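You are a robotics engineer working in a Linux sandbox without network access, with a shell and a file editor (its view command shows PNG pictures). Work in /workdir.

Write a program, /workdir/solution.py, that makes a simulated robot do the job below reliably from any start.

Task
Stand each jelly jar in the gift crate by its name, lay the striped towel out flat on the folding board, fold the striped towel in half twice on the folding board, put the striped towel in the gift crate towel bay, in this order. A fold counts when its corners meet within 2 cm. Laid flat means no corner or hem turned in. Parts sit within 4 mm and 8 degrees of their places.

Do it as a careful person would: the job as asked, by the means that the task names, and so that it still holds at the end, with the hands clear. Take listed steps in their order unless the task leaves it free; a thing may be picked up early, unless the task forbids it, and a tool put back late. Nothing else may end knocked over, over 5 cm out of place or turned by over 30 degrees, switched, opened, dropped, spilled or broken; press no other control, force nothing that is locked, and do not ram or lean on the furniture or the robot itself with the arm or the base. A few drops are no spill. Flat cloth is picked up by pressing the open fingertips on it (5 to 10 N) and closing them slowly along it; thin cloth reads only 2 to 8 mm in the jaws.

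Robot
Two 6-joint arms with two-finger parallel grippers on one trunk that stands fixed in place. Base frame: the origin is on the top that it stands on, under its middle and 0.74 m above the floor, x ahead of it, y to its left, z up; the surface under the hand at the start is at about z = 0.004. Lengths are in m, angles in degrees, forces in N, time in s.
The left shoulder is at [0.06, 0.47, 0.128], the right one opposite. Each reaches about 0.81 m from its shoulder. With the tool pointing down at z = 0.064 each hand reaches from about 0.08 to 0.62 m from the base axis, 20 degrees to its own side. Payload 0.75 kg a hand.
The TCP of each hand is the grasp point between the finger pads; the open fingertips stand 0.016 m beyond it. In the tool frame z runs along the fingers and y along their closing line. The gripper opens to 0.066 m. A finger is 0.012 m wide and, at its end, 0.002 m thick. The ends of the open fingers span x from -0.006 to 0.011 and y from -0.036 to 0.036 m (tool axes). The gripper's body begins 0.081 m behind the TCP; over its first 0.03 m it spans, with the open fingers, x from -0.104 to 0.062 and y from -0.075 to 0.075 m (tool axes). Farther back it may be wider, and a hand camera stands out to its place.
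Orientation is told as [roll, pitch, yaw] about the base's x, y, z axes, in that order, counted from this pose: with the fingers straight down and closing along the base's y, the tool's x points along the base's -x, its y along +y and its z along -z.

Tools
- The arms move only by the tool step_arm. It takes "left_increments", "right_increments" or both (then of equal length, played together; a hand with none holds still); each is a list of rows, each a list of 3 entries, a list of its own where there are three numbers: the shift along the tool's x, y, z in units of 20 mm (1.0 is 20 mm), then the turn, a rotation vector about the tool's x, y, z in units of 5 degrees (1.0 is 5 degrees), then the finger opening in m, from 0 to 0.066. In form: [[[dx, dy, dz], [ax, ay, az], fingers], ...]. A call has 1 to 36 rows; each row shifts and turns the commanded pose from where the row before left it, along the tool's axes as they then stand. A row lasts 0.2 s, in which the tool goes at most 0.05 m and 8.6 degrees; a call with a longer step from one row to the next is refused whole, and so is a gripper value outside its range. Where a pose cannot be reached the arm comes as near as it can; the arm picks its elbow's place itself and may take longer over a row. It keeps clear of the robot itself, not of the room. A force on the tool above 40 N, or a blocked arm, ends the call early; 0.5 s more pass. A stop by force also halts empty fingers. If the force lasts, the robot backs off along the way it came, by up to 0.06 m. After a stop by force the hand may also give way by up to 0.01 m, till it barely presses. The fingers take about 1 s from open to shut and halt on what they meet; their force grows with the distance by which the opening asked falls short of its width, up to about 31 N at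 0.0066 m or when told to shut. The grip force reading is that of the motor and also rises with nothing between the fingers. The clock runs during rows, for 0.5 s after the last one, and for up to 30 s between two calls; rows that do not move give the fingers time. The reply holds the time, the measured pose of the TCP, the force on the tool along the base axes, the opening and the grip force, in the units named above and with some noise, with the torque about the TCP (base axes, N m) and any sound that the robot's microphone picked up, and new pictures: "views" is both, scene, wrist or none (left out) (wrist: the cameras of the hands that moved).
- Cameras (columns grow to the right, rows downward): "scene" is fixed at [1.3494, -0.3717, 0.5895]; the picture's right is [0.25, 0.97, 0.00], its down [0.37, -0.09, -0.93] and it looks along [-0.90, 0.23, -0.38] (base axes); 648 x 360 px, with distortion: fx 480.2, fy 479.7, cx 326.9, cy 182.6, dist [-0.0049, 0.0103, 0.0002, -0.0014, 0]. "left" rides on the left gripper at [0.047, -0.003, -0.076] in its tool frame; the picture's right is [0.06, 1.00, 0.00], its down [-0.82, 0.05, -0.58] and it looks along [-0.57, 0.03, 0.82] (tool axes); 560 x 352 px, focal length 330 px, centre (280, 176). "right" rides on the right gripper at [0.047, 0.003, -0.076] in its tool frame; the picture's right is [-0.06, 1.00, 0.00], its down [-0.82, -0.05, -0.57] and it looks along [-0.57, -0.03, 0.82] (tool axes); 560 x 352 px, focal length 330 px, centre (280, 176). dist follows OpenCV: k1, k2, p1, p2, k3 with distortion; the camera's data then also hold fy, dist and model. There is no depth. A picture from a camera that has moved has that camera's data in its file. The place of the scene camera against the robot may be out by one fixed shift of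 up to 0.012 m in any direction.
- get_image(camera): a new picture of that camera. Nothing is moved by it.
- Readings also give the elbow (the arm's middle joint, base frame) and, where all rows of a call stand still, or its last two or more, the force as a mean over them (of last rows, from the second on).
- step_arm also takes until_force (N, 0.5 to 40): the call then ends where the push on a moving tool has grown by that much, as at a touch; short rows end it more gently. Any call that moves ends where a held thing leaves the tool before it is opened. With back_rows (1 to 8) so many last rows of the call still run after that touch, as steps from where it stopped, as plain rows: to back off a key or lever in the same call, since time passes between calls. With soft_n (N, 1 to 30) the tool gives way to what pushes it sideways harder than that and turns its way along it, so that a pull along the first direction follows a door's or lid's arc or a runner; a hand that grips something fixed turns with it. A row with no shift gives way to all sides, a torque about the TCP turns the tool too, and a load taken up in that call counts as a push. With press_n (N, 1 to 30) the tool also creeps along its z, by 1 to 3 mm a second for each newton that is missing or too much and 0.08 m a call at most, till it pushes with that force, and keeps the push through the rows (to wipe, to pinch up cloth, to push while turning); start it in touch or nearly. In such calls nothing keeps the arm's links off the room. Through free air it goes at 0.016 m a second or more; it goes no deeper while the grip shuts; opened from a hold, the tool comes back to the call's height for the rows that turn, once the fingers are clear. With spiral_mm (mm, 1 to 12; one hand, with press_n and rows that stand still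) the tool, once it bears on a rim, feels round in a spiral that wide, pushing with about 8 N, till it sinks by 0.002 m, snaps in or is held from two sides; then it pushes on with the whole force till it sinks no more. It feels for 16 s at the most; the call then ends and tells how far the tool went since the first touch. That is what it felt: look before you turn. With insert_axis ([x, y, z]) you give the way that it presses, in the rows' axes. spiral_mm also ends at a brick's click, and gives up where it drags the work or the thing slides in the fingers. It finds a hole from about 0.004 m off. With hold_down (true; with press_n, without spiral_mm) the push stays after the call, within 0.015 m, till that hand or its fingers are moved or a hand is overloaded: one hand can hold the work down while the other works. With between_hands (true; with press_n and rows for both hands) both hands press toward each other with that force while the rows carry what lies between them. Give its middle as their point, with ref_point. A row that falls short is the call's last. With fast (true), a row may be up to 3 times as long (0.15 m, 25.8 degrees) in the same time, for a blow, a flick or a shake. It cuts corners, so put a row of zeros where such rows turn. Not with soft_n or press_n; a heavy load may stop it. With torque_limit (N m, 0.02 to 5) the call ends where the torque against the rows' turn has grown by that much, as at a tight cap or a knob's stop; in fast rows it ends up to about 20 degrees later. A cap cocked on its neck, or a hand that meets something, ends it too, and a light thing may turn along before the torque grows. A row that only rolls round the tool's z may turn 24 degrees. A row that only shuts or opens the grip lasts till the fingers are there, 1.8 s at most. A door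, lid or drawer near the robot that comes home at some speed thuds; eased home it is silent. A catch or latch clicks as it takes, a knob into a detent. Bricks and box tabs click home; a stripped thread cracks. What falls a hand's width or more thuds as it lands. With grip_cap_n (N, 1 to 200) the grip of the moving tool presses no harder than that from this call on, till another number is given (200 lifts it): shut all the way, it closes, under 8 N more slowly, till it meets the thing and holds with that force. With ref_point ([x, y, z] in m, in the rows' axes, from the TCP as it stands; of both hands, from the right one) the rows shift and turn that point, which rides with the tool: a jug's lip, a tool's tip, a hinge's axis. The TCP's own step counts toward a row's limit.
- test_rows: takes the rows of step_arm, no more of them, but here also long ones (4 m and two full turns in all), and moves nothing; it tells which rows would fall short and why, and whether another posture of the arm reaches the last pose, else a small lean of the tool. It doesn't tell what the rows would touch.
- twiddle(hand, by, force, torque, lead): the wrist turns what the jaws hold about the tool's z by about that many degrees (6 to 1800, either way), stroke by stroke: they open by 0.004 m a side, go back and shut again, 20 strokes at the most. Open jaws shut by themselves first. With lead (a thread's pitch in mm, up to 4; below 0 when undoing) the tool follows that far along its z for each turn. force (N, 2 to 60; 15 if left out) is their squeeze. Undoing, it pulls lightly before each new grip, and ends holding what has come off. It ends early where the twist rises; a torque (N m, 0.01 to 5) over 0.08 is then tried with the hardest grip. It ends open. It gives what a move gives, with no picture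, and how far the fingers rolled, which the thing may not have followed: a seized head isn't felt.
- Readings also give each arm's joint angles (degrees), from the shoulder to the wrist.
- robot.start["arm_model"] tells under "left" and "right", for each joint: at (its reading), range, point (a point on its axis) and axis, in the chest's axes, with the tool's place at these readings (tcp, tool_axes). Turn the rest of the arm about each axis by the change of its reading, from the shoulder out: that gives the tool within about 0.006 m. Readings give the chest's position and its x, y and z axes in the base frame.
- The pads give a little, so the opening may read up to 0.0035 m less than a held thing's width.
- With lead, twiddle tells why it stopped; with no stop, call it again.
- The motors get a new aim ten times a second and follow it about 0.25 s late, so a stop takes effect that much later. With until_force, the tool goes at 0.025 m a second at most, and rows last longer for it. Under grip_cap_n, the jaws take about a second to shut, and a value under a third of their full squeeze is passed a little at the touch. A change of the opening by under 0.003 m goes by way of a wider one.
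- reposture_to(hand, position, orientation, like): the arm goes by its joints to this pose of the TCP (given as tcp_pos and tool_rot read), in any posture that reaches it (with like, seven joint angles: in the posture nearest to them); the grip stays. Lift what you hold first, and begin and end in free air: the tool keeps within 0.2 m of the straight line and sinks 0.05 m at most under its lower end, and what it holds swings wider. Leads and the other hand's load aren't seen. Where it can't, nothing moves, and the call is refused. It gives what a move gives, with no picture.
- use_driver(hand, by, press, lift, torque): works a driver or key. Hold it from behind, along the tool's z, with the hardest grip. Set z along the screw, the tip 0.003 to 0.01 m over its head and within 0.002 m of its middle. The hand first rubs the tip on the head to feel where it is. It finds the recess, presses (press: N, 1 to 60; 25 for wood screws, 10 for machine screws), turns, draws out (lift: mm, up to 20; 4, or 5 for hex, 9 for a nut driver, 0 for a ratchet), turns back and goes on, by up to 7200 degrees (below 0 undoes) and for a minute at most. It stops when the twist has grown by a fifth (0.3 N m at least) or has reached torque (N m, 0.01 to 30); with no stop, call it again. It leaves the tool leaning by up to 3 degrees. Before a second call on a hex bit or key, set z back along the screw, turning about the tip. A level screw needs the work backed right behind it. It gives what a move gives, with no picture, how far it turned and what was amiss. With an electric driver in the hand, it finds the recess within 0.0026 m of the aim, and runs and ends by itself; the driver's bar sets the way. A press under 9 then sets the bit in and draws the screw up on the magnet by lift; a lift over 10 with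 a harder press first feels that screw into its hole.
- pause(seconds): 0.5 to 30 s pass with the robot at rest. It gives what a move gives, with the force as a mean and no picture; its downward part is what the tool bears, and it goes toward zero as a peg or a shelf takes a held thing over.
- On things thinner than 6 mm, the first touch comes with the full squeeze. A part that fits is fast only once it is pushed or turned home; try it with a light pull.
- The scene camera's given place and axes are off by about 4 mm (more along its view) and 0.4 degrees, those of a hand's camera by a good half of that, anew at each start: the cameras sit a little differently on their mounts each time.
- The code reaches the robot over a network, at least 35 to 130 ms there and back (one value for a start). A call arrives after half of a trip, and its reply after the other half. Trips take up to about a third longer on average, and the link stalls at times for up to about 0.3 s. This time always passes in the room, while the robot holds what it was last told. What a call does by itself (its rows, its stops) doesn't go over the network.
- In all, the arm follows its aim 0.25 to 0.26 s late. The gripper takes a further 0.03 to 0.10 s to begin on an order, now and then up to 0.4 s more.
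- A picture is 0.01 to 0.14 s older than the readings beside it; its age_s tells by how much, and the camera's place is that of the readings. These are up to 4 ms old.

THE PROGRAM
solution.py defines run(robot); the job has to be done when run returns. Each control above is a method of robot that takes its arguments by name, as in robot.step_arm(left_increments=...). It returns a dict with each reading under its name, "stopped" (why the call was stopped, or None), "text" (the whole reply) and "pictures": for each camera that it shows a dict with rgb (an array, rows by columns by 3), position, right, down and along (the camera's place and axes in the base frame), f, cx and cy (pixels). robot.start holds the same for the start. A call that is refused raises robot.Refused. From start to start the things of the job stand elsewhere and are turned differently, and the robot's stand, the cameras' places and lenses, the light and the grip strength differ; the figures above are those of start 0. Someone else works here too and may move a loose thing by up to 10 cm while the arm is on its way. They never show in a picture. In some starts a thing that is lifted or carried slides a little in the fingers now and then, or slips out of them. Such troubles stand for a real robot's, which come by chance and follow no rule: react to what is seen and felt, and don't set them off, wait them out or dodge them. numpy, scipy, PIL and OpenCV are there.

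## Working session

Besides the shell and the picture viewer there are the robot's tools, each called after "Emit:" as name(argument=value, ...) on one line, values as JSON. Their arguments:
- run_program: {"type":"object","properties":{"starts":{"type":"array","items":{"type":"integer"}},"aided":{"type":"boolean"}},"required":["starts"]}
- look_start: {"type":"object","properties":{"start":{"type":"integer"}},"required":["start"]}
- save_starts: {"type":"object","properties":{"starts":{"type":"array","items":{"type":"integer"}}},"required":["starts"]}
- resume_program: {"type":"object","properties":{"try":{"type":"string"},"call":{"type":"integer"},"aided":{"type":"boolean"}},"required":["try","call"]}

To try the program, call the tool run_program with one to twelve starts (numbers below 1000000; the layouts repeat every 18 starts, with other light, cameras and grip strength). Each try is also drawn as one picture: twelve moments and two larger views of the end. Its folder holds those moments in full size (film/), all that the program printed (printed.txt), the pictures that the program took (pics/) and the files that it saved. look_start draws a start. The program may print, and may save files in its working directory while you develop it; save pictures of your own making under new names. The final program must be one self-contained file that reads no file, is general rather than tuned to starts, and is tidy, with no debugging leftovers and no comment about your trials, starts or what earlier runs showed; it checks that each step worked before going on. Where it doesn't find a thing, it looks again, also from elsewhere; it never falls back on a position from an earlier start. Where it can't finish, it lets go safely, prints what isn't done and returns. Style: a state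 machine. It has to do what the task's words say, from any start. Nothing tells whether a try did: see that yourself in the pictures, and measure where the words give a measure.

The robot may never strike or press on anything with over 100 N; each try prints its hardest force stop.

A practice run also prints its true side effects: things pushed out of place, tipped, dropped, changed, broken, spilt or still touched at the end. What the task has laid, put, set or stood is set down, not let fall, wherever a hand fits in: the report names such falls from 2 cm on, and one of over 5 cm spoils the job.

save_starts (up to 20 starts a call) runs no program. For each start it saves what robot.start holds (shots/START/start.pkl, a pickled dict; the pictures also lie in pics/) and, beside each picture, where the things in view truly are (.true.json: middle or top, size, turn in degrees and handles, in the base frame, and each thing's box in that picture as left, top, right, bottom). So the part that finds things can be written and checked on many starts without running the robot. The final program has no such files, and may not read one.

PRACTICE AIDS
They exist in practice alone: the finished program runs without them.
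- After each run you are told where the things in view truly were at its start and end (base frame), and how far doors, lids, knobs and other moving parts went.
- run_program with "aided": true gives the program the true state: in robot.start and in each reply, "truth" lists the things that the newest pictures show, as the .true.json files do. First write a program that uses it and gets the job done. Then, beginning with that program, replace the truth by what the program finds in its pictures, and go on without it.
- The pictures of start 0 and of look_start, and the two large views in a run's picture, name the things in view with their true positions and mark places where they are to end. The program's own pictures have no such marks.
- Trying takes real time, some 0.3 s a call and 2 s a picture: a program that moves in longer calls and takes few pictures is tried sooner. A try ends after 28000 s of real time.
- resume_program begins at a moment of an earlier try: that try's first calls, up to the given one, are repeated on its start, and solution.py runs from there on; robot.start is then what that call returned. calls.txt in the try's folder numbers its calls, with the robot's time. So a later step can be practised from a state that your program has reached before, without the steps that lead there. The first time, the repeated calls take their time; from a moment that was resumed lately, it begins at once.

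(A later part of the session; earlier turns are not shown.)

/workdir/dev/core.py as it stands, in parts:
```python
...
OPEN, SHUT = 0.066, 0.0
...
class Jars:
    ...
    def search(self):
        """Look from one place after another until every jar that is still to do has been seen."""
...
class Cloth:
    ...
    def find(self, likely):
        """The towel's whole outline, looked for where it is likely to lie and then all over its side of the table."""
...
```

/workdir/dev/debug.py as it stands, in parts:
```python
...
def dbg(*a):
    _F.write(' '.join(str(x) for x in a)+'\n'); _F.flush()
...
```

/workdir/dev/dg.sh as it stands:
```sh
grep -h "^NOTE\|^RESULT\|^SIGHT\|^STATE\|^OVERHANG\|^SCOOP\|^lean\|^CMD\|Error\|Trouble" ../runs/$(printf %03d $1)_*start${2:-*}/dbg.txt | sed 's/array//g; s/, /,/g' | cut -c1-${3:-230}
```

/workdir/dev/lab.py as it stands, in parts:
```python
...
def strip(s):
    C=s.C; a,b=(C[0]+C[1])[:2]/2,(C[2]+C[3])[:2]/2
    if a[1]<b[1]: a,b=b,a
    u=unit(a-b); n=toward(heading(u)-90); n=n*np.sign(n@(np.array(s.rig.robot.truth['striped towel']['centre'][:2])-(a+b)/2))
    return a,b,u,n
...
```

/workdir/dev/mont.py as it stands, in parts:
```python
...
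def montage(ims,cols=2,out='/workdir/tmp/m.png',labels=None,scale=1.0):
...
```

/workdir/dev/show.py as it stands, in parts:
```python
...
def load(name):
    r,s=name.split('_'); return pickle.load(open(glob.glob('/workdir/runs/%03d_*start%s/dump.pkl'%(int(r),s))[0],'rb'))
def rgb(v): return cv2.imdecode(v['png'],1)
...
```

```bash
cd /workdir/dev; cat > sp.sh <<'EOF'
for s in $2; do echo "== $s"; grep -h "^STATE spread\|^STATE fold_l\|^HANDLE\|^OPEN\|^HANG\|^STRETCH\|^APEX\|Error\|Trouble" ../runs/$(printf %03d $1)_start$s/dbg.txt | python -c "
import sys,re
out=''
for l in sys.stdin:
    l=l.strip()
    if l.startswith('STATE'): out+='\n'+l.split()[1][:4]+' %d'%float(l.split()[2])
    elif l.startswith('HANDLE'): out+=' sh'+l.split()[1]
    elif l.startswith('OPEN'):
        m=re.search(r'centre=array\(\[(.*?),(.*?)\]\), yaw=np.float\d+\((.*?)\)\) \[(.*?)\] \[(.*?)\] dent (\S+) (\S+) (\S+)',l)
        f=lambda s:','.join('%d'%round(1e3*float(x)) for x in s.split())
        out+=' OPEN c%s yaw%d sz%s gaps%s dent%s side%d %s'%(f(m[1]+' '+m[2]),float(m[3]),f(m[4]),f(m[5]),f(m[6]),float(m[7]),'' if m[8]=='True' else 'PART')
    elif l.startswith('HANG'): out+=' hang'+l.split()[1][:4]
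    elif l.startswith('STRETCH'): out+=' str(%s %s)'%(l.split()[1][:4],l.split()[-3][:5])
    elif l.startswith('APEX'): out+=' apex'+('None' if l.endswith('None') else re.search(r'flaw=np.float\d+\((\d+)',l)[1])
    else: out+=' '+l[-70:]
print(out[1:])"; done
EOF
chmod +x sp.sh; ./sp.sh 69 "0 2 3 4 6 7 8 9 10 12 13 14"
```

```text
== 0
spre 196 sh0.2 hang0.26 str(None 0.355) apex93
spre 307 sh0.61 hang0.36 str(None 0.355) apexNone
spre 402 sh0.28 hang0.34 str(None 0.355) apex76
spre 507 sh0.57 hang0.33
spre 555 sh0.42 hang0.32 str(None 0.355) apex59
spre 679
== 2
spre 153 sh0.29 hang0.38 str(None 0.355) apex15
spre 265 sh0.89 OPEN c230,-207 yaw-3 sz243,349 gaps18,6,12,12 dent25 side-1 
spre 288 sh1.0 OPEN c286,-188 yaw1 sz252,356 gaps6,4,3,7 dent4 side-1 
fold 295
spre 472 sh0.26 hang0.36 str(None 0.355)
spre 587 sh0.33 hang0.29 str(None 0.355) apex11
spre 701
== 3
spre 143 sh0.25 hangNone
spre 170 sh0.24 hangNone
spre 198 sh0.23 hang0.30 str(None 0.355) apex21
spre 305 sh0.58 hang0.37 str(None 0.355) apex10
spre 406 sh0.88 OPEN c225,-164 yaw-4 sz240,349 gaps19,8,8,11 dent25 side-1 
spre 429 sh0.98 OPEN c294,-138 yaw1 sz250,353 gaps7,3,3,7 dent7 side-1 
fold 436
spre 599 sh0.18 hang0.26
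spre 654
== 4
spre 199 sh0.23 hang0.33 str(stop 0.297)
spre 271 sh0.2 hang0.26 str(stop 0.259)
spre 367 sh0.3 hang0.36 str(None 0.355) apex43
spre 480 sh0.86 OPEN c210,-160 yaw-6 sz244,350 gaps49,8,6,7 dent48 side-1 
spre 520 sh0.85 OPEN c370,-140 yaw2 sz227,352 gaps6,14,6,2 dent19 side1 
spre 544 sh0.99 OPEN c306,-124 yaw-1 sz250,355 gaps2,4,3,4 dent4 side1 
spre 565 sh0.99 OPEN c367,-129 yaw0 sz250,353 gaps2,1,1,7 dent7 side-1 
spre 587 sh1.0 OPEN c295,-129 yaw-1 sz251,355 gaps3,1,1,3 dent2 side1 
fold 596
spre 643
== 6
spre 181 sh0.19 hang0.31 str(None 0.355) apex16
spre 280 sh0.91 OPEN c219,-211 yaw-5 sz249,350 gaps36,5,8,5 dent29 side-1 
spre 302 sh0.98 OPEN c259,-189 yaw1 sz249,355 gaps14,4,7,3 dent9 side-1 
spre 323 sh0.98 OPEN c232,-177 yaw-1 sz250,354 gaps3,3,10,5 dent9 side1 
spre 343 sh0.98 OPEN c254,-183 yaw1 sz250,355 gaps6,4,4,5 dent7 side-1 
fold 351
== 7
spre 143 sh0.21 hang0.26 str(None 0.355) apexNone
spre 223 sh0.53 hang0.31 str(None 0.355) apex6
spre 331 sh0.84 OPEN c379,-134 yaw9 sz262,337 gaps11,15,18,69 dent58 side-1 
spre 379 sh0.92 OPEN c369,-138 yaw0 sz241,350 gaps6,14,2,3 dent11 side1 
spre 403 sh0.99 OPEN c292,-129 yaw-1 sz252,353 gaps2,4,11,2 dent6 side1 
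fold 412
spre 606 sh0.24 hang0.26
spre 658
== 8
spre 143 sh0.21 hang0.26 str(None 0.355) apex47 apexNone
spre 253 sh0.39 hang0.27
spre 304 sh0.41 hang0.35 str(None 0.355) apex9
spre 427 sh0.84 OPEN c357,-145 yaw2 sz222,345 gaps11,4,4,5 dent11 side-1 
spre 455 sh0.96 OPEN c230,-133 yaw-1 sz247,350 gaps5,2,8,1 dent6 side1 
spre 478 sh0.99 OPEN c289,-134 yaw0 sz250,352 gaps3,1,4,2 dent4 side1 
fold 485
== 9
spre 149 sh0.22 hang0.37 str(stop 0.333)
spre 227 sh0.21 hang0.31 str(stop 0.345)
spre 331 sh0.23 hang0.34 str(None 0.355) apex15
spre 442 sh0.31 hang0.39 str(None 0.355) apex44
spre 568 sh0.81 OPEN c211,-154 yaw7 sz222,352 gaps8,10,25,19 dent22 side-1 
spre 615 sh0.7
spre 656
== 10
spre 135 sh0.24 hang0.26 str(None 0.355) apex24
spre 244 sh0.42 hang0.39 str(None 0.355) apex12
spre 358 sh0.36 hang0.39 str(None 0.355) apex9
spre 472 sh0.68
spre 512 sh0.88 OPEN c223,-137 yaw-3 sz234,353 gaps15,4,4,13 dent23 side-1 
spre 535 sh0.99 OPEN c282,-142 yaw1 sz250,355 gaps3,2,4,6 dent5 side-1 
fold 543
spre 717
== 12
spre 152 sh0.23 hang0.26
spre 200 sh0.31 hang0.28 str(None 0.355) apex9
spre 312 sh0.78 OPEN c397,-51 yaw2 sz266,315 gaps5,47,21,22 dent47 side1 
spre 349 sh0.59 hang0.33 str(None 0.355) apexNone
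spre 437 sh0.46 hang0.31 str(stop 0.276)
spre 511 sh0.26 hang0.35 str(None 0.355) apex39
spre 618 sh0.49 hang0.33 str(None 0.355) apex5
spre 731
== 13
spre 331 sh0.25 hang0.27 str(None 0.355) apexNone
spre 444 sh0.53 hang0.39
spre 496 sh0.34 hang0.39
spre 554 sh0.41 hang0.35 str(None 0.355) apex44
spre 677
== 14
spre 142 sh0.24 hang0.39 str(None 0.355) apex9
spre 242 sh0.92 OPEN c221,-152 yaw-4 sz250,348 gaps36,6,6,12 dent31 side-1 
spre 267 sh1.0 OPEN c294,-141 yaw0 sz252,354 gaps2,3,1,2 dent2 side-1 
fold 273
spre 469 sh0.24 hang0.30
spre 520 sh0.39 hang0.38
spre 567 sh0.2 hang0.26
spre 615 sh0.22 hang0.34 str(None 0.355) apexNone
spre 701
```

```bash
cd /workdir/dev; for s in 2 3 4 6 7 8 10 14; do echo == $s; grep -h "^RESULT\|^OVERHANG\|VARIANT\|NOTE GRASPED\|NOTE SCOOPED" ../runs/069_start$s/dbg.txt | sed 's/array//g; s/, /,/g; s/RESULT (0.116,0.344)/STRIP/; s/RESULT (0.116,0.15)/PACK/; s/open.*c0 [^ ]* / /; s/,np.True_.*//; s/\[\[[0-9,-]*\],\[[0-9,-]*\]\] \(\[0\)/\1/' | cut -c1-170; done
```

```text
== 2
NOTE VARIANT 0.06 0.04
STRIP 0-1 [4,29,-14] 3-2 [-3,-7,-5] 0-3 [-19,351,0] 1-2 [-26,315,9] spread 352  ('| size',[134,351],'gaps',[3,8,3,7],'dent',10
OVERHANG -46
STRIP 0-1 [3,29,-10] 3-2 [-3,-6,-8] 0-3 [-22,351,5] 1-2 [-28,316,7] spread 352  ('| size',[133,353],'gaps',[3,8,10,8],'dent',9
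OVERHANG 10
NOTE SCOOPED t384 [0.0659,0.0023] C [[305,-54,9],[302,-83,19],[329,-399,12],[323,-404,5]] 0.032
PACK 0-1 [1,28,-2] 3-2 [-3,2,6] 0-3 [-6,7,-6] 1-2 [-10,-19,2] spread 28  ('| size',[133,175],'gaps',[3,2,3,1],'dent',6
NOTE GRASPED t420 [0.0043,0.0659] C [[305,-72,6],[306,-97,8],[314,-74,7],[305,-73,37]] 0.037
PACK 0-1 [-6,11,-3] 3-2 [-4,-4,11] 0-3 [109,-156,-17] 1-2 [111,-171,-3] spread 204  ('| size',[186,160],'gaps',[61,158,54,9],'dent',47,np.False_,Frame(centre=([0.3711,0.1
== 3
NOTE VARIANT 0.046 0.02
STRIP 0-1 [0,-6,6] 3-2 [5,-13,-5] 0-3 [5,-347,5] 1-2 [10,-354,-6] spread 360  ('| size',[130,354],'gaps',[1,4,7,2],'dent',6
OVERHANG -38
STRIP 0-1 [0,-7,7] 3-2 [4,-12,-4] 0-3 [4,-348,4] 1-2 [8,-353,-7] spread 360  ('| size',[129,356],'gaps',[0,1,12,2],'dent',6
OVERHANG 12
NOTE SCOOPED t514 [0.0656,0.0024] C [[307,-359,10],[305,-354,4],[309,-1,11],[313,-13,7]] 0.035
PACK 0-1 [-2,10,-11] 3-2 [6,-9,0] 0-3 [-11,20,-1] 1-2 [-3,1,10] spread 23  ('| size',[128,175],'gaps',[3,3,11,5],'dent',7
NOTE GRASPED t549 [0.0034,0.066] C [[294,-9,28],[305,-27,31],[312,-10,6],[318,-22,6]] 0.031
PACK 0-1 [-10,-8,-6] 3-2 [1,0,2] 0-3 [-137,169,4] 1-2 [-126,177,12] spread 218  ('| size',[160,208],'gaps',[183,216,37,33],'dent',43,np.False_,Frame(centre=([0.3744,0.170
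== 4
NOTE VARIANT 0.06 0.02
STRIP 0-1 [2,-4,0] 3-2 [-17,-3,-5] 0-3 [33,352,1] 1-2 [14,353,-4] spread 357  ('| size',[140,359],'gaps',[22,8,13,2],'dent',25
== 6
NOTE VARIANT 0.06 0.04
STRIP 0-1 [-27,13,-3] 3-2 [1,15,-1] 0-3 [-43,351,0] 1-2 [-15,353,2] spread 368  ('| size',[130,359],'gaps',[3,5,13,5],'dent',10
OVERHANG -46
STRIP 0-1 [-27,15,-3] 3-2 [0,15,-1] 0-3 [-41,352,0] 1-2 [-14,352,2] spread 369  ('| size',[129,360],'gaps',[3,4,15,5],'dent',8
OVERHANG 11
NOTE SCOOPED t438 [0.0659,0.0025] C [[281,-42,5],[308,-57,8],[316,-408,18],[313,-394,5]] 0.035
PACK 0-1 [-27,14,0] 3-2 [4,-23,12] 0-3 [-24,20,-12] 1-2 [7,-17,0] spread 33  ('| size',[139,184],'gaps',[10,11,17,8],'dent',13
NOTE GRASPED t474 [0.0025,0.0659] C [[283,-53,5],[311,-67,10],[295,-59,34],[301,-69,33]] 0.034
PACK 0-1 [-27,14,-2] 3-2 [5,-14,11] 0-3 [-20,10,-13] 1-2 [12,-18,0] spread 30  ('| size',[136,181],'gaps',[7,11,15,1],'dent',10
NOTE GRASPED t506 [0.0032,0.0659] C [[272,-45,28],[306,-47,23],[289,-44,39],[300,-55,38]] 0.039
PACK 0-1 [-32,11,-2] 3-2 [8,-14,9] 0-3 [-25,12,-11] 1-2 [15,-13,0] spread 34  ('| size',[134,180],'gaps',[5,14,17,3],'dent',10
NOTE GRASPED t537 [0.0065,0.0659] C [[276,-25,26],[309,-26,21],[290,-19,38],[296,-26,41]] 0.041
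PACK 0-1 [-22,-43,17] 3-2 [2,2,8] 0-3 [-10,-31,3] 1-2 [14,14,-6] spread 51  ('| size',[132,171],'gaps',[10,104,2,5],'dent',8
== 7
NOTE VARIANT 0.046 0.02
STRIP 0-1 [-1,0,2] 3-2 [-14,-11,23] 0-3 [11,-341,-21] 1-2 [-2,-352,0] spread 352  ('| size',[128,354],'gaps',[2,2,3,3],'dent',4
OVERHANG -50
STRIP 0-1 [-1,-1,3] 3-2 [-14,-13,23] 0-3 [5,-341,-22] 1-2 [-8,-353,-2] spread 354  ('| size',[128,353],'gaps',[2,3,4,3],'dent',5
OVERHANG 12
NOTE SCOOPED t492 [0.066,0.0023] C [[313,-361,20],[313,-363,12],[323,-10,5],[309,-23,28]] 0.037
PACK 0-1 [-4,7,-5] 3-2 [-8,-7,15] 0-3 [-11,24,-14] 1-2 [-15,10,6] spread 30  ('| size',[138,179],'gaps',[1,11,19,3],'dent',12
NOTE GRASPED t526 [0.0055,0.066] C [[296,-6,21],[278,-14,41],[316,-7,5],[308,-18,23]] 0.041
PACK 0-1 [4,-6,-14] 3-2 [-101,-59,-5] 0-3 [-24,37,0] 1-2 [-129,-16,9] spread 130  ('| size',[140,195],'gaps',[6,27,140,25],'dent',19
== 8
NOTE VARIANT 0.06 0.02
STRIP 0-1 [2,-2,1] 3-2 [-4,-9,10] 0-3 [11,-346,-11] 1-2 [5,-353,-2] spread 355  ('| size',[130,353],'gaps',[2,5,8,1],'dent',7
OVERHANG -41
STRIP 0-1 [2,-2,1] 3-2 [-3,-9,10] 0-3 [10,-346,-11] 1-2 [5,-353,-2] spread 355  ('| size',[128,354],'gaps',[2,3,128,2],'dent',5
OVERHANG 10
NOTE SCOOPED t568 [0.066,0.0024] C [[324,-354,21],[321,-353,17],[318,-4,7],[315,-13,17]] 0.036
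PACK 0-1 [-1,7,0] 3-2 [-1,-6,10] 0-3 [-3,10,2] 1-2 [-3,-3,12] spread 13  ('| size',[129,177],'gaps',[6,5,4,6],'dent',6
NOTE GRASPED t605 [0.0044,0.0656] C [[302,-10,32],[301,-8,39],[302,-8,7],[303,-16,18]] 0.04
PACK 0-1 [-9,-10,4] 3-2 [2,1,9] 0-3 [-3,2,3] 1-2 [8,13,8] spread 17  ('| size',[129,180],'gaps',[7,5,6,5],'dent',8
== 10
NOTE VARIANT 0.06 0.04
STRIP 0-1 [-1,17,5] 3-2 [27,13,0] 0-3 [-6,356,5] 1-2 [22,352,0] spread 370  ('| size',[138,360],'gaps',[8,18,7,8],'dent',12
OVERHANG -26
STRIP 0-1 [0,15,5] 3-2 [26,13,0] 0-3 [-1,355,5] 1-2 [25,353,0] spread 369  ('| size',[135,361],'gaps',[6,17,128,8],'dent',10
OVERHANG 12
NOTE SCOOPED t628 [0.0658,0.0018] C [[314,5,11],[314,-10,5],[287,-357,22],[311,-348,5]] 0.032
STRIP 0-1 [0,15,6] 3-2 [24,12,0] 0-3 [0,355,6] 1-2 [24,352,0] spread 368  ('| size',[135,361],'gaps',[5,17,4,9],'dent',10
OVERHANG 11
NOTE SCOOPED t652 [0.0658,0.002] C [[314,5,11],[314,-10,5],[289,-356,22],[310,-346,6]] 0.031
STRIP 0-1 [0,15,6] 3-2 [25,12,0] 0-3 [-2,354,6] 1-2 [23,351,0] spread 367  ('| size',[135,360],'gaps',[4,17,3,8],'dent',10
OVERHANG 11
NOTE SCOOPED t676 [0.0658,0.0018] C [[314,5,11],[314,-10,5],[288,-356,24],[310,-347,5]] 0.033
STRIP 0-1 [-1,15,6] 3-2 [25,12,0] 0-3 [-3,354,6] 1-2 [23,351,0] spread 367  ('| size',[135,360],'gaps',[4,16,3,8],'dent',10
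OVERHANG 11
NOTE SCOOPED t699 [0.0658,0.0022] C [[313,5,11],[314,-10,5],[288,-356,23],[310,-347,6]] 0.032
PACK 0-1 [-2,16,6] 3-2 [-9,-137,3] 0-3 [44,148,-5] 1-2 [37,-5,-8] spread 154  ('| size',[152,187],'gaps',[15,18,11,34],'dent',28
== 14
NOTE VARIANT 0.06 0.04
STRIP 0-1 [-17,7,2] 3-2 [6,9,-1] 0-3 [-23,353,4] 1-2 [0,355,1] spread 362  ('| size',[137,360],'gaps',[2,19,12,16],'dent',15
OVERHANG -40
STRIP 0-1 [-17,7,2] 3-2 [7,10,1] 0-3 [-18,354,5] 1-2 [6,357,4] spread 364  ('| size',[137,359],'gaps',[2,20,11,15],'dent',14
OVERHANG 13
NOTE SCOOPED t359 [0.0655,0.0025] C [[302,-3,9],[319,-10,7],[311,-360,26],[316,-354,18]] 0.037
PACK 0-1 [-17,7,1] 3-2 [6,-3,0] 0-3 [-3,-7,-3] 1-2 [20,-17,-4] spread 27  ('| size',[138,183],'gaps',[8,10,13,7],'dent',13
NOTE GRASPED t397 [0.0042,0.0661] C [[301,-17,7],[317,-25,5],[298,-7,25],[304,-13,17]] 0.036
PACK 0-1 [-74,0,6] 3-2 [12,5,3] 0-3 [9,-7,-1] 1-2 [95,-2,-4] spread 95  ('| size',[131,186],'gaps',[3,9,3,12],'dent',12
```

```bash
cd /workdir/dev; cat show.py; for s in 2 3 6 7 8 14; do echo == $s; grep -h "^SIGHT\|NOTE pressed\|NOTE LIFTED\|NOTE OPENED\|NOTE MID" ../runs/069_start$s/dbg.txt | sed 's/array//g; s/, /,/g' | cut -c1-150; grep -h "PIC.*lift<stow\|PIC.*note<lift" ../runs/069_start$s/dbg.txt | cut -d' ' -f3 | tr '\n' ' '; done
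```

```text
"""show.py run_start [pics a-b or list] [cols] [scale] [cam]"""
import sys,glob,pickle,cv2,numpy as np
from mont import montage
def load(name):
    r,s=name.split('_'); return pickle.load(open(glob.glob('/workdir/runs/%03d_*start%s/dump.pkl'%(int(r),s))[0],'rb'))
def rgb(v): return cv2.imdecode(v['png'],1)
if __name__=='__main__':
    ims=[];lab=[]
    for name in sys.argv[1].split(','):
        V=load(name)['views']; idx=[]
        for p in (sys.argv[2] if len(sys.argv)>2 else '7:').split(','):
            if ':' in p: a,b=p.split(':'); idx+=list(range(len(V)))[slice(int(a) if a else None,int(b) if b else None)]
            elif p.lstrip('-').isdigit(): idx+=[int(p)%len(V)] if int(p)<len(V) else []
            else: idx+=[i for i,v in enumerate(V) if p in v['where']]
        for i in idx:
            if len(sys.argv)>5 and V[i]['cam'] not in sys.argv[5]: continue
            ims.append(rgb(V[i])[...,::-1]); lab.append('%s p%d t%.0f %s %s'%(name,i,V[i]['t'],V[i]['cam'][0],V[i]['where'].split('<')[0]))
    montage(ims,int(sys.argv[3]) if len(sys.argv)>3 else 4,labels=lab,scale=float(sys.argv[4]) if len(sys.argv)>4 else 0.55)
== 2
SIGHT -4
SIGHT -6
NOTE pressed tilt 9.04 z 8.7 Fz 3.3 Tx 0.11 xy [ 0.2511 -0.0712] w 38.2
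NOTE LIFTED t425 [[250,-15,256],[295,-400,243]] [0.0027,0.0659] C [[305,-65,5],[304,-91,18],[302,17,254],[298,9,269]] 0.273
NOTE MID t432 [[360,140,122],[295,-400,243]] [0.0027,0.0659] C [[404,41,1],[410,30,4],[364,202,127],[374,195,141]] 0.141
NOTE OPENED t438 [[290,140,42],[295,-400,243]] [0.0441,0.0659] C [[404,41,1],[410,30,4],[299,201,7],[295,197,18]] 0.049
PIC64 PIC65 PIC66 PIC67 == 3
SIGHT 0
SIGHT -7
NOTE pressed tilt 8.49 z 4.7 Fz 6.9 Tx 0.28 xy [ 0.2704 -0.0035] w 38.4
NOTE LIFTED t554 [[266,50,249],[299,-418,245]] [0.003,0.066] C [[290,45,269],[304,35,264],[313,-7,7],[314,-9,8]] 0.27
NOTE MID t559 [[373,211,123],[299,-418,246]] [0.003,0.066] C [[366,242,142],[377,257,138],[419,91,1],[420,91,3]] 0.143
NOTE OPENED t564 [[296,208,22],[299,-418,246]] [0.0444,0.066] C [[283,260,7],[293,268,13],[419,91,1],[420,91,3]] 0.048
PIC84 PIC85 PIC86 PIC87 == 6
SIGHT 0
SIGHT 1
NOTE pressed tilt 8.59 z 8.0 Fz 1.3 Tx 0.09 xy [ 0.2495 -0.0507] w 38.2
NOTE OPENED t477 [[244,-55,14],[297,-400,239]] [0.0432,0.0659] C [[282,-29,5],[308,-43,7],[297,-26,7],[301,-39,18]] 0.03
SIGHT 1
NOTE pressed tilt 9.14 z 7.1 Fz 4.8 Tx -0.09 xy [ 0.2465 -0.0445] w 37.8
NOTE OPENED t509 [[242,-44,14],[297,-402,240]] [0.0432,0.0659] C [[271,-10,17],[308,-17,12],[292,-5,17],[302,-18,22]] 0.029
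SIGHT 1
NOTE pressed tilt 9.09 z 7.3 Fz 4.6 Tx 0.09 xy [ 0.2499 -0.0281] w 38.2
NOTE LIFTED t542 [[242,28,256],[299,-401,238]] [0.0047,0.0659] C [[272,34,273],[301,32,274],[284,34,289],[288,25,288]] 0.289
NOTE MID t549 [[304,142,122],[299,-401,238]] [0.0047,0.0659] C [[296,170,135],[299,202,135],[294,188,150],[303,193,151]] 0.151
NOTE OPENED t554 [[231,147,39],[299,-401,239]] [0.0443,0.0659] C [[200,153,24],[222,196,7],[208,182,13],[210,183,21]] 0.033
PIC69 PIC70 PIC71 PIC74 PIC75 PIC76 PIC79 PIC80 PIC81 PIC82 == 7
SIGHT -7
SIGHT -5
NOTE pressed tilt 9.30 z 7.2 Fz 5.1 Tx -0.04 xy [ 0.2725 -0.0104] w 37.7
NOTE LIFTED t531 [[266,45,253],[291,-414,240]] [0.0047,0.066] C [[294,49,269],[273,45,283],[335,82,103],[309,55,249]] 0.283
NOTE MID t537 [[362,204,121],[291,-414,240]] [0.0044,0.066] C [[359,234,136],[357,215,150],[404,249,14],[344,237,107]] 0.15
NOTE OPENED t542 [[286,206,20],[291,-414,240]] [0.0437,0.066] C [[279,228,7],[275,234,21],[404,250,12],[303,191,7]] 0.071
PIC80 PIC81 PIC82 PIC83 == 8
SIGHT -1
SIGHT -3
NOTE pressed tilt 8.42 z 5.8 Fz 3.4 Tx 0.07 xy [ 0.2465 -0.0176] w 38.1
NOTE LIFTED t610 [[242,36,253],[293,-414,242]] [0.004,0.0656] C [[302,47,275],[299,47,285],[300,60,254],[303,55,253]] 0.285
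NOTE MID t616 [[361,194,120],[293,-414,242]] [0.004,0.0656] C [[355,253,135],[349,249,146],[343,248,116],[350,250,116]] 0.147
NOTE OPENED t622 [[286,196,20],[294,-414,243]] [0.044,0.0656] C [[265,242,19],[274,252,14],[266,239,7],[268,240,16]] 0.026
PIC81 PIC82 PIC83 PIC84 == 14
SIGHT -6
SIGHT -1
NOTE pressed tilt 8.45 z 5.1 Fz 6.4 Tx 0.20 xy [ 0.2566 -0.0139] w 38.4
NOTE LIFTED t401 [[249,41,250],[290,-409,245]] [0.0031,0.0661] C [[293,55,245],[304,34,79],[292,57,267],[297,54,252]] 0.272
NOTE MID t408 [[365,190,122],[290,-409,246]] [0.0031,0.0661] C [[358,240,106],[383,246,7],[352,243,134],[355,246,119]] 0.141
NOTE OPENED t414 [[292,193,40],[291,-409,246]] [0.044,0.0661] C [[310,243,13],[384,243,7],[289,245,11],[301,250,14]] 0.033
PIC63 PIC64 PIC65 PIC66 
```

```bash
cd /workdir/dev; python show.py 69_2,69_3,69_7,69_8,69_14 'sight<lift,lift<stow' 5 0.72
```

```text
(no output)
```

View /workdir/tmp/m.png

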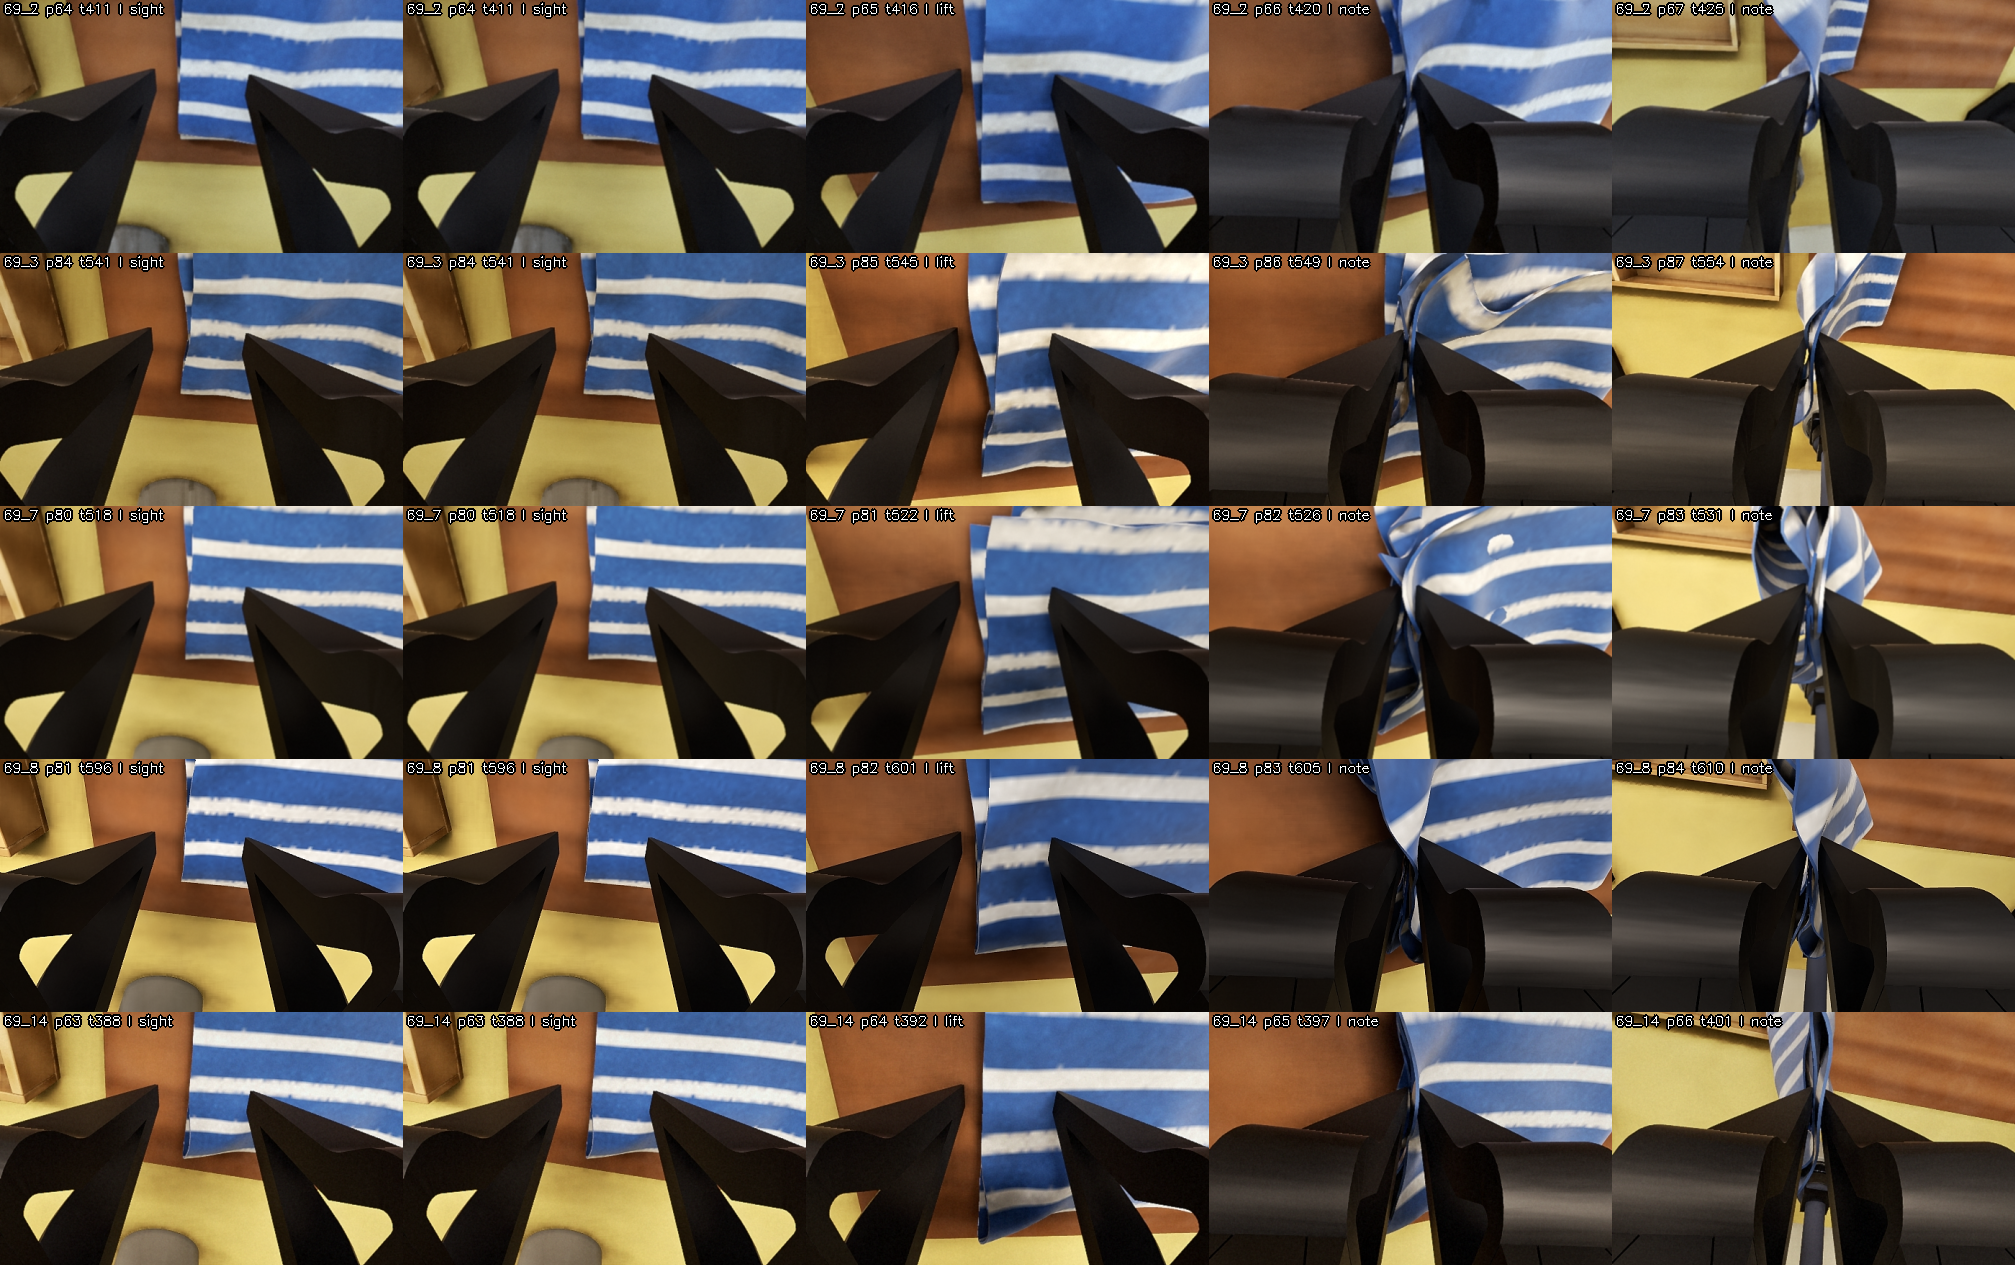

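```bash
cd /workdir/dev; python - <<'EOF'
import glob,re,numpy as np,ast
for f in sorted(glob.glob('../runs/022*/dbg.txt')+glob.glob('../runs/069*/dbg.txt')):
    out=[]
    for l in open(f):
        m=re.search(r'PIC\d+ right view<find.* (\[\[.*\]\]) (\S+) (\S+)',l)
        if m and float(m[2])>0.96:
            C=np.array(ast.literal_eval(m[1]))[:,:2]*1e3; d=lambda a,b:np.linalg.norm(C[a]-C[b])
            out.append('%.0f/%.0f(%.0f %.0f %.0f %.0f)'%(d(0,2),d(1,3),d(0,1),d(2,3),d(0,3),d(1,2)))
    print(f[8:19],*out[:4])
EOF
ls ../runs | grep ^022 | sed 's/.*start//' | tr '\n' ' '; ./sp.sh 22 "$(ls ../runs | grep ^022 | sed 's/.*start//' | tr '\n' ' ')" 2>&1 | cut -c1-60 | grep -v "^fold" | paste -sd' ' | sed 's/== /\n/g; s/spre /|/g; s/str(None 0.355)/s/g; s/OPEN c[^|]*/OPEN /g'
```

```text
022_start0/ 432/436(251 254 356 350)
022_start11 441/426(256 251 349 355)
022_start12 433/361(222 249 346 300) 433/361(222 249 346 300) 429/392(235 250 347 318) 429/392(235 250 347 318)
022_start15 429/433(250 254 346 353) 429/433(250 254 346 353)
022_start17 434/407(251 238 341 345) 434/407(251 238 341 345) 438/411(254 241 339 352) 438/411(254 241 339 352)
022_start2/ 440/427(255 253 351 352)
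022_start3/ 435/434(250 255 356 351) 435/434(250 255 356 351)
022_start5/ 427/435(252 249 348 354) 427/435(252 249 348 354)
022_start6/ 442/399(252 238 340 345) 442/399(252 238 340 345) 443/416(254 245 346 353) 444/415(254 247 350 348)
022_start7/ 437/425(245 255 354 348)
022_start8/ 440/427(249 254 355 350)
022_start9/ 441/433(255 254 357 353) 441/433(255 254 357 353)
069_start0/
069_start10 434/430(250 247 356 349) 434/430(250 247 356 349)
069_start12
069_start13
069_start14 436/437(256 255 355 353)
069_start2/ 436/428(251 252 351 351)
069_start3/ 439/426(252 256 354 347)
069_start4/ 432/431(247 251 350 355) 432/431(247 251 350 355) 436/433(253 255 354 350) 436/433(253 255 354 350)
069_start6/ 439/414(254 245 342 349) 439/414(254 245 342 349) 442/416(255 249 350 344) 442/416(255 249 350 344)
069_start7/ 434/415(253 240 339 352) 434/415(253 240 339 352)
069_start8/ 430/421(251 242 343 350) 430/421(251 242 343 350) 433/424(253 246 348 348)
069_start9/
0 11 12 15 17 2 3 5 6 7 8 9 
0 |201 sh0.2 hang0.36 s apexNone |284 sh0.6 hang0.35 str(stop 0.285) |374 sh0.37 hang0.34 s apex7 |484 sh0.88 OPEN |508 sh0.99 OPEN |130 sh0.28 hang0.37 s apex13 |230 sh0.89 OPEN |253 sh0.99 OPEN |353 sh0.3 hang0.26 str(stop 0.267) |423 sh0.68 hang0.32 |484 sh0.2 hangNone |497 sh0.12 hang0.30 |560 sh0.41 hangNone |588 sh0.41 hang0.35 s apex8 |720 
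12 |177 sh0.23 hang0.27 s apex18 |284 sh0.76 OPEN |325 sh0.8 OPEN |364 sh0.69 hang0.33 s apex43 |476 sh0.83 OPEN |501 sh0.97 OPEN |539 sh0.83 OPEN |563 sh0.98 OPEN |587 sh0.99 OPEN |608 sh0.99 OPEN |632 sh1.0 OPEN |139 sh0.24 hang0.26 str(stop 0.316) |212 sh0.18 hang0.26 |270 sh0.35 hang0.35 s apex6 |384 sh0.9 OPEN |410 sh0.99 OPEN |509 sh0.24 hang0.26 str(stop 0.236) |593 sh0.32 hang0.36 s apex12 |705 
17 |216 sh0.26 hang0.29 s apex10 |318 sh0.48 hang0.35 s apex26 |428 sh0.76 OPEN |471 sh0.88 OPEN |496 sh0.97 OPEN |518 sh0.99 OPEN |540 sh0.97 OPEN |582 sh0.86 OPEN |605 sh0.96 OPEN |627 sh0.95 OPEN |650 
2 |152 sh0.29 hang0.37 s apex13 |263 sh0.88 OPEN |286 sh1.0 OPEN |461 sh0.22 hang0.30 str(stop 0.310) apex47 |570 sh0.41 hang0.34 s apex19 |688 
3 |140 sh0.25 hang0.39 s apex6 |240 sh0.82 OPEN |265 sh0.99 OPEN |365 sh0.28 hangNone |391 sh0.28 hang0.26 |445 sh0.21 hang0.29 s apexNone |531 sh0.32 hang0.35 s apexNone |611 sh0.56 hang0.36 s apex28 |718 
5 |189 sh0.19 hang0.34 s apexNone |275 sh0.29 hangNone |304 sh0.29 hang0.29 s apexNone |393 sh0.39 hang0.35 s apexNone |476 sh0.55 hang0.33 s apex5 |588 sh0.87 OPEN |610 sh0.98 OPEN |191 sh0.19 hang0.33 s apex11 |286 sh0.93 OPEN |308 sh0.97 OPEN |329 sh0.98 OPEN |348 sh0.98 OPEN |368 sh0.98 OPEN |464 sh0.28 hang0.37 s apex70 |563 sh0.37 hang0.36 s apexNone |643 
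7 |145 sh0.21 hang0.26 |238 sh0.27 hang0.37 s apex6 |352 sh0.76 OPEN |395 sh0.82 OPEN |418 sh0.93 OPEN |437 sh0.91 OPEN |460 sh0.98 OPEN |554 sh0.22 hang0.26 str(stop 0.294) |633 sh0.58 hang0.35 s apex10 |741 
8 |154 sh0.21 hang0.26 s |239 sh0.19 hang0.26 str(stop 0.263) |329 sh0.41 hang0.36 s apex8 |429 sh0.86 OPEN |453 sh0.98 OPEN |150 sh0.22 hang0.26 s apexNone |251 sh0.44 hang0.36 s apexNone |338 sh0.28 hang0.38 s apex7 |445 sh0.91 OPEN |469 sh1.0 OPEN |571 sh0.27 hang0.26 str(stop 0.281) |660
```

```bash
cd /workdir/dev; cat > sa.py <<'EOF'
"""per spreading attempt: which true corners the hands hold"""
import sys,glob,numpy as np
from show import load
for name in sys.argv[1:]:
    V=load(name)['views']; print('==',name); line=''
    for i,v in enumerate(V):
        w=v['where']; t=v['truth'].get('striped towel')
        if not t or 'spread' not in w and 'handle' not in w and 'lay' not in w and 'take' not in w and 'hand_over' not in w and 'find' not in w: continue
        C=np.array(t['own_corners']); 
        def near(h):
            at,_,wd=v['poses'][h]; d=np.linalg.norm(C-at,axis=1)
            return '%s%d:%d(w%.1f)'%(h[0].upper(),d.argmin(),1e3*d.min(),1e3*wd) if wd<0.02 else ''
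        k=w.split('<')
        if k[0]=='hang': line+='\n p%d t%d HANG %s drop%s'%(i,v['t'],near('right'),(1e3*(v['poses']['right'][0][2]-C[:,2])).round().astype(int).tolist())
        elif k[0]=='open_diagonal': line+=' | p%d DIAG %s %s z%s'%(i,near('left'),near('right'),(1e3*C[:,2]).round().astype(int).tolist())
        elif k[0]=='lay' and k[1]=='lay_flat' and v['poses']['left'][0][2]>0.1: line+=' | p%d EDGE %s %s'%(i,near('left'),near('right'))
        elif k[:2]==['view','find'] and not line.endswith(')'+' ') : line+=' =%.2f '%t['lies_open']
    print(line[:3000])
EOF
python sa.py 69_0 69_3 69_4 69_7 69_8 69_9 69_10 69_12 69_13 69_14 69_2 69_6
```

```text
== 69_0
 =0.23  =0.23 
 p51 t219 HANG R3:30(w3.4) drop[187, 272, 152, 29] | p54 DIAG L1:29(w2.4) R3:28(w3.1) z[192, 255, 174, 253] | p59 EDGE L1:27(w2.4) R2:55(w2.4) =0.62  =0.62 
 p64 t346 HANG R0:35(w2.4) drop[0, 180, 364, 287] | p67 DIAG L2:33(w9.9) R0:20(w2.4) z[268, 226, 261, 162] =0.30 
 p73 t432 HANG R0:27(w2.0) drop[-4, 146, 350, 255] | p76 DIAG L2:33(w3.1) R0:27(w2.0) z[281, 174, 289, 190] | p81 EDGE L2:35(w3.1) R1:25(w2.4) =0.56  =0.56 
 p86 t538 HANG R0:31(w2.7) drop[-13, 173, 368, 270] =0.43  =0.43 
 p92 t592 HANG R0:21(w2.4) drop[1, 151, 350, 253] | p95 DIAG L2:21(w3.1) R0:22(w2.4) z[275, 149, 267, 131] | p100 EDGE L2:22(w3.1) R1:27(w2.0)
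== 69_3
 =0.26  =0.26  =0.27  =0.27  =0.25  =0.25 
 p46 t231 HANG R0:47(w1.8) drop[-29, 52, 310, 230] | p49 DIAG L3:37(w3.2) R0:44(w1.8) z[313, 200, 268, 232] | p54 EDGE L3:43(w3.2) R1:32(w2.4) =0.60  =0.60 
 p59 t337 HANG R0:43(w2.4) drop[-14, 194, 366, 268] | p62 DIAG L2:40(w2.4) R0:41(w2.4) z[289, 92, 267, 91] | p67 EDGE L2:39(w2.4) R1:26(w2.2) =0.89  =0.89  =0.98  =0.19 
 p96 t632 HANG R0:31(w2.4) drop[-10, 165, 39, 157]
== 69_4
 =0.24  =0.24 
 p55 t226 HANG R3:24(w1.9) drop[215, 305, 183, 5] | p58 DIAG L3:308(w0.2) R3:22(w1.9) z[59, 11, 93, 275] =0.21  =0.21 
 p62 t310 HANG R0:79(w3.4) drop[68, 162, 113, 195] | p65 DIAG L0:207(w0.7) R0:103(w2.2) z[206, 111, 149, 76] =0.30  =0.30 
 p71 t399 HANG R3:31(w2.1) drop[313, 391, 215, -17] | p74 DIAG L1:37(w2.7) R3:34(w1.6) z[87, 273, 84, 289] | p79 EDGE L1:41(w2.7) R2:44(w2.7) =0.85  =0.85  | p85 EDGE L0:21(w2.5) R3:23(w2.5) =0.87  =0.87  =0.99  =0.99  =0.99  =0.99  =1.00  =1.00 
== 69_7
 =0.22 
 p38 t169 HANG R3:42(w2.6) drop[178, 201, 92, 36] | p41 DIAG L1:39(w2.1) R3:50(w2.3) z[148, 275, 191, 241] =0.53  =0.53 
 p48 t254 HANG R1:39(w2.1) drop[202, 10, 262, 232] | p51 DIAG L3:14(w2.6) R1:26(w2.1) z[106, 250, 118, 270] | p56 EDGE L3:15(w2.3) R0:17(w2.6) =0.84  =0.84  | p62 EDGE L3:33(w9.6) R0:19(w2.9) =0.93  =0.93  =1.00  =1.00  =0.24  =0.24 
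 p93 t635 HANG R3:117(w2.1) drop[153, 155, 99, 116]
== 69_8
 =0.22 
 p37 t167 HANG R3:34(w3.3) drop[179, 213, 121, 27] | p40 DIAG L1:38(w2.2) R3:43(w3.3) z[142, 264, 140, 233] =0.40 
 p48 t286 HANG R3:15(w3.1) drop[207, 306, 191, 5] =0.42  =0.42 
 p54 t339 HANG R1:26(w2.2) drop[205, 7, 266, 353] | p57 DIAG L3:35(w2.0) R1:21(w2.4) z[96, 263, 95, 256] | p62 EDGE L3:35(w2.0) R0:24(w2.2) =0.85  =0.85  =0.97  =0.97  =0.98 
== 69_9
 =0.23  =0.23 
 p38 t177 HANG R3:28(w3.4) drop[272, 347, 147, 18] | p41 DIAG L1:17(w3.6) R1:359(w0.0) z[86, 264, 69, 5] =0.23  =0.23 
 p45 t275 HANG R0:110(w2.2) drop[109, 240, 286, 179] | p48 DIAG L2:41(w2.5) R0:366(w0.3) z[74, 5, 280, 116] =0.24  =0.24 
 p52 t367 HANG R0:63(w7.0) drop[-18, 199, 338, 232] | p55 DIAG L2:31(w2.2) R0:57(w7.3) z[280, 110, 270, 137] | p60 EDGE L2:24(w2.2) R1:23(w3.1) =0.33  =0.33 
 p65 t484 HANG R2:42(w3.4) drop[340, 255, -5, 155] | p69 DIAG L0:27(w2.2) R2:38(w3.4) z[243, 132, 274, 118] | p74 EDGE L0:30(w2.2) R3:22(w2.0) =0.81  =0.81  | p80 EDGE L0:40(w2.2) R3:26(w3.4) =0.72  =0.72  | p86 EDGE L1:28(w3.4) R2:18(w2.5)
== 69_10
 =0.25 
 p37 t162 HANG R0:46(w5.0) drop[-9, 116, 286, 135] | p40 DIAG L2:33(w3.5) R0:8(w1.5) z[282, 83, 252, 261] | p45 EDGE L2:34(w3.7) R1:21(w2.2) =0.43  =0.43 
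 p50 t282 HANG R2:26(w2.2) drop[353, 281, -12, 182] | p53 DIAG L0:45(w2.5) R2:20(w2.2) z[285, 102, 283, 95] | p58 EDGE L0:45(w2.5) R3:25(w2.5) =0.39  =0.39 
 p63 t387 HANG R2:37(w3.5) drop[365, 258, -35, 135] | p66 DIAG L0:38(w2.5) R2:39(w3.5) z[260, 173, 311, 118] | p71 EDGE L0:34(w2.5) R3:24(w2.5) =0.69  =0.69  | p77 EDGE L1:31(w2.5) R2:16(w2.2) =0.89  =0.89  =0.99  =0.99 
== 69_12
 =0.24 
 p40 t178 HANG R3:36(w3.2) drop[220, 281, 116, 18] =0.31  =0.31 
 p46 t237 HANG R1:38(w2.5) drop[127, -24, 271, 254] | p49 DIAG L3:19(w2.9) R1:34(w2.9) z[146, 292, 121, 277] | p54 EDGE L3:13(w2.9) R0:15(w1.8) =0.77  =0.77  =0.58  =0.58 
 p63 t385 HANG R0:48(w2.5) drop[-19, 184, 355, 272] | p66 DIAG L2:29(w1.8) R0:39(w2.5) z[289, 153, 277, 110] =0.48 
 p72 t463 HANG R3:26(w2.2) drop[300, 106, 186, 6] | p75 DIAG L0:19(w1.8) R3:22(w2.2) z[265, 215, 129, 257] =0.27 
 p80 t543 HANG R2:47(w2.5) drop[350, 281, -20, 164] | p83 DIAG L1:80(w9.4) R2:44(w2.5) z[166, 214, 290, 99] | p88 EDGE L1:64(w9.4) R3:12(w2.2) =0.50  =0.50 
 p93 t662 HANG R3:42(w3.2) drop[292, 303, 164, -22] | p96 DIAG L1:25(w2.2) R3:36(w2.9) z[102, 268, 139, 295] | p101 EDGE L1:26(w2.2) R2:19(w2.5)
== 69_13
 =0.25  =0.25 
 p86 t356 HANG R1:25(w2.9) drop[1, -18, 269, 256] | p91 DIAG L3:33(w2.3) R1:37(w2.9) z[168, 292, 91, 243] =0.53 
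 p97 t469 HANG R2:34(w2.5) drop[362, 291, -26, 196] =0.35  =0.35 
 p105 t534 HANG R1:21(w2.2) drop[216, -8, 314, 397] =0.42  =0.42 
 p111 t589 HANG R3:27(w2.5) drop[304, 379, 204, -16] | p114 DIAG L1:35(w2.3) R3:34(w2.4) z[87, 285, 85, 290] | p119 EDGE L1:34(w2.3) R2:57(w2.0)
== 69_14
 =0.27  =0.27 
 p38 t169 HANG R3:36(w2.0) drop[304, 383, 212, -30] | p41 DIAG L1:32(w11.5) R3:36(w2.0) z[87, 281, 78, 304] | p46 EDGE L1:34(w11.5) R2:30(w2.5) =0.93  =0.93  =1.00  =0.25 
 p77 t500 HANG R2:41(w3.4) drop[344, 252, -24, 198] =0.42 
 p82 t557 HANG R1:36(w1.1) drop[202, -16, 307, 394] =0.20 
 p85 t594 HANG R0:53(w2.2) drop[27, 131, 139, 134] =0.21 
 p90 t641 HANG R1:68(w7.6) drop[110, 45, 300, 339] | p93 DIAG L3:34(w2.2) R1:61(w2.8) z[179, 227, 100, 244]
== 69_2
 =0.30  =0.30 
 p39 t181 HANG R2:37(w2.7) drop[364, 276, -28, 185] | p42 DIAG L0:23(w2.3) R2:35(w2.3) z[260, 107, 301, 92] | p47 EDGE L0:23(w2.3) R3:14(w2.3) =0.90  =0.90  =1.00  =0.26 
 p76 t510 HANG R3:31(w2.7) drop[312, 334, -5, -25] | p79 DIAG L1:56(w4.7) R2:18(w2.7) z[161, 218, 268, 298] =0.34 
 p83 t622 HANG R0:42(w2.7) drop[-9, 54, 309, 304] | p86 DIAG L3:24(w3.1) R0:32(w2.3) z[254, 207, 271, 239] | p91 EDGE L3:22(w3.1) R1:16(w2.3)
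== 69_6
 =0.22 
 p40 t208 HANG R2:45(w2.2) drop[335, 253, 10, 119] | p43 DIAG L0:42(w2.5) R2:49(w2.2) z[274, 98, 264, 120] | p48 EDGE L0:40(w2.5) R3:21(w9.0) =0.91  =0.91  =0.99  =0.99  =0.99  =0.99  =1.00 
```

```bash
cd /workdir/dev; cat > sv.py <<'EOF'
import sys,cv2,numpy as np
from show import load,rgb
from mont import montage
ims=[];lab=[]
offs=[int(x) for x in sys.argv[1].split(',')]
for a in sys.argv[2:]:
    name,p=a.split(':'); V=load(name)['views']
    for o in offs:
        i=min(int(p)+o,len(V)-1); im=rgb(V[i])[...,::-1]
        if V[i]['cam']=='scene': im=cv2.resize(im[20:330,170:560],(443,352))
        else: im=cv2.resize(im,(443,352),interpolation=cv2.INTER_AREA) if 0 else im[:,58:501]
        ims.append(np.ascontiguousarray(im)); lab.append('%s p%d %s'%(name,i,V[i]['where'].split('<')[0]))
montage(ims,len(offs),labels=lab,scale=0.62)
EOF
python sv.py -5,-3,-2,-1,0,1,2 69_0:59 69_0:81 69_3:54 69_9:60 69_10:45 69_10:58 69_10:71 69_12:54
```

```text
(no output)
```

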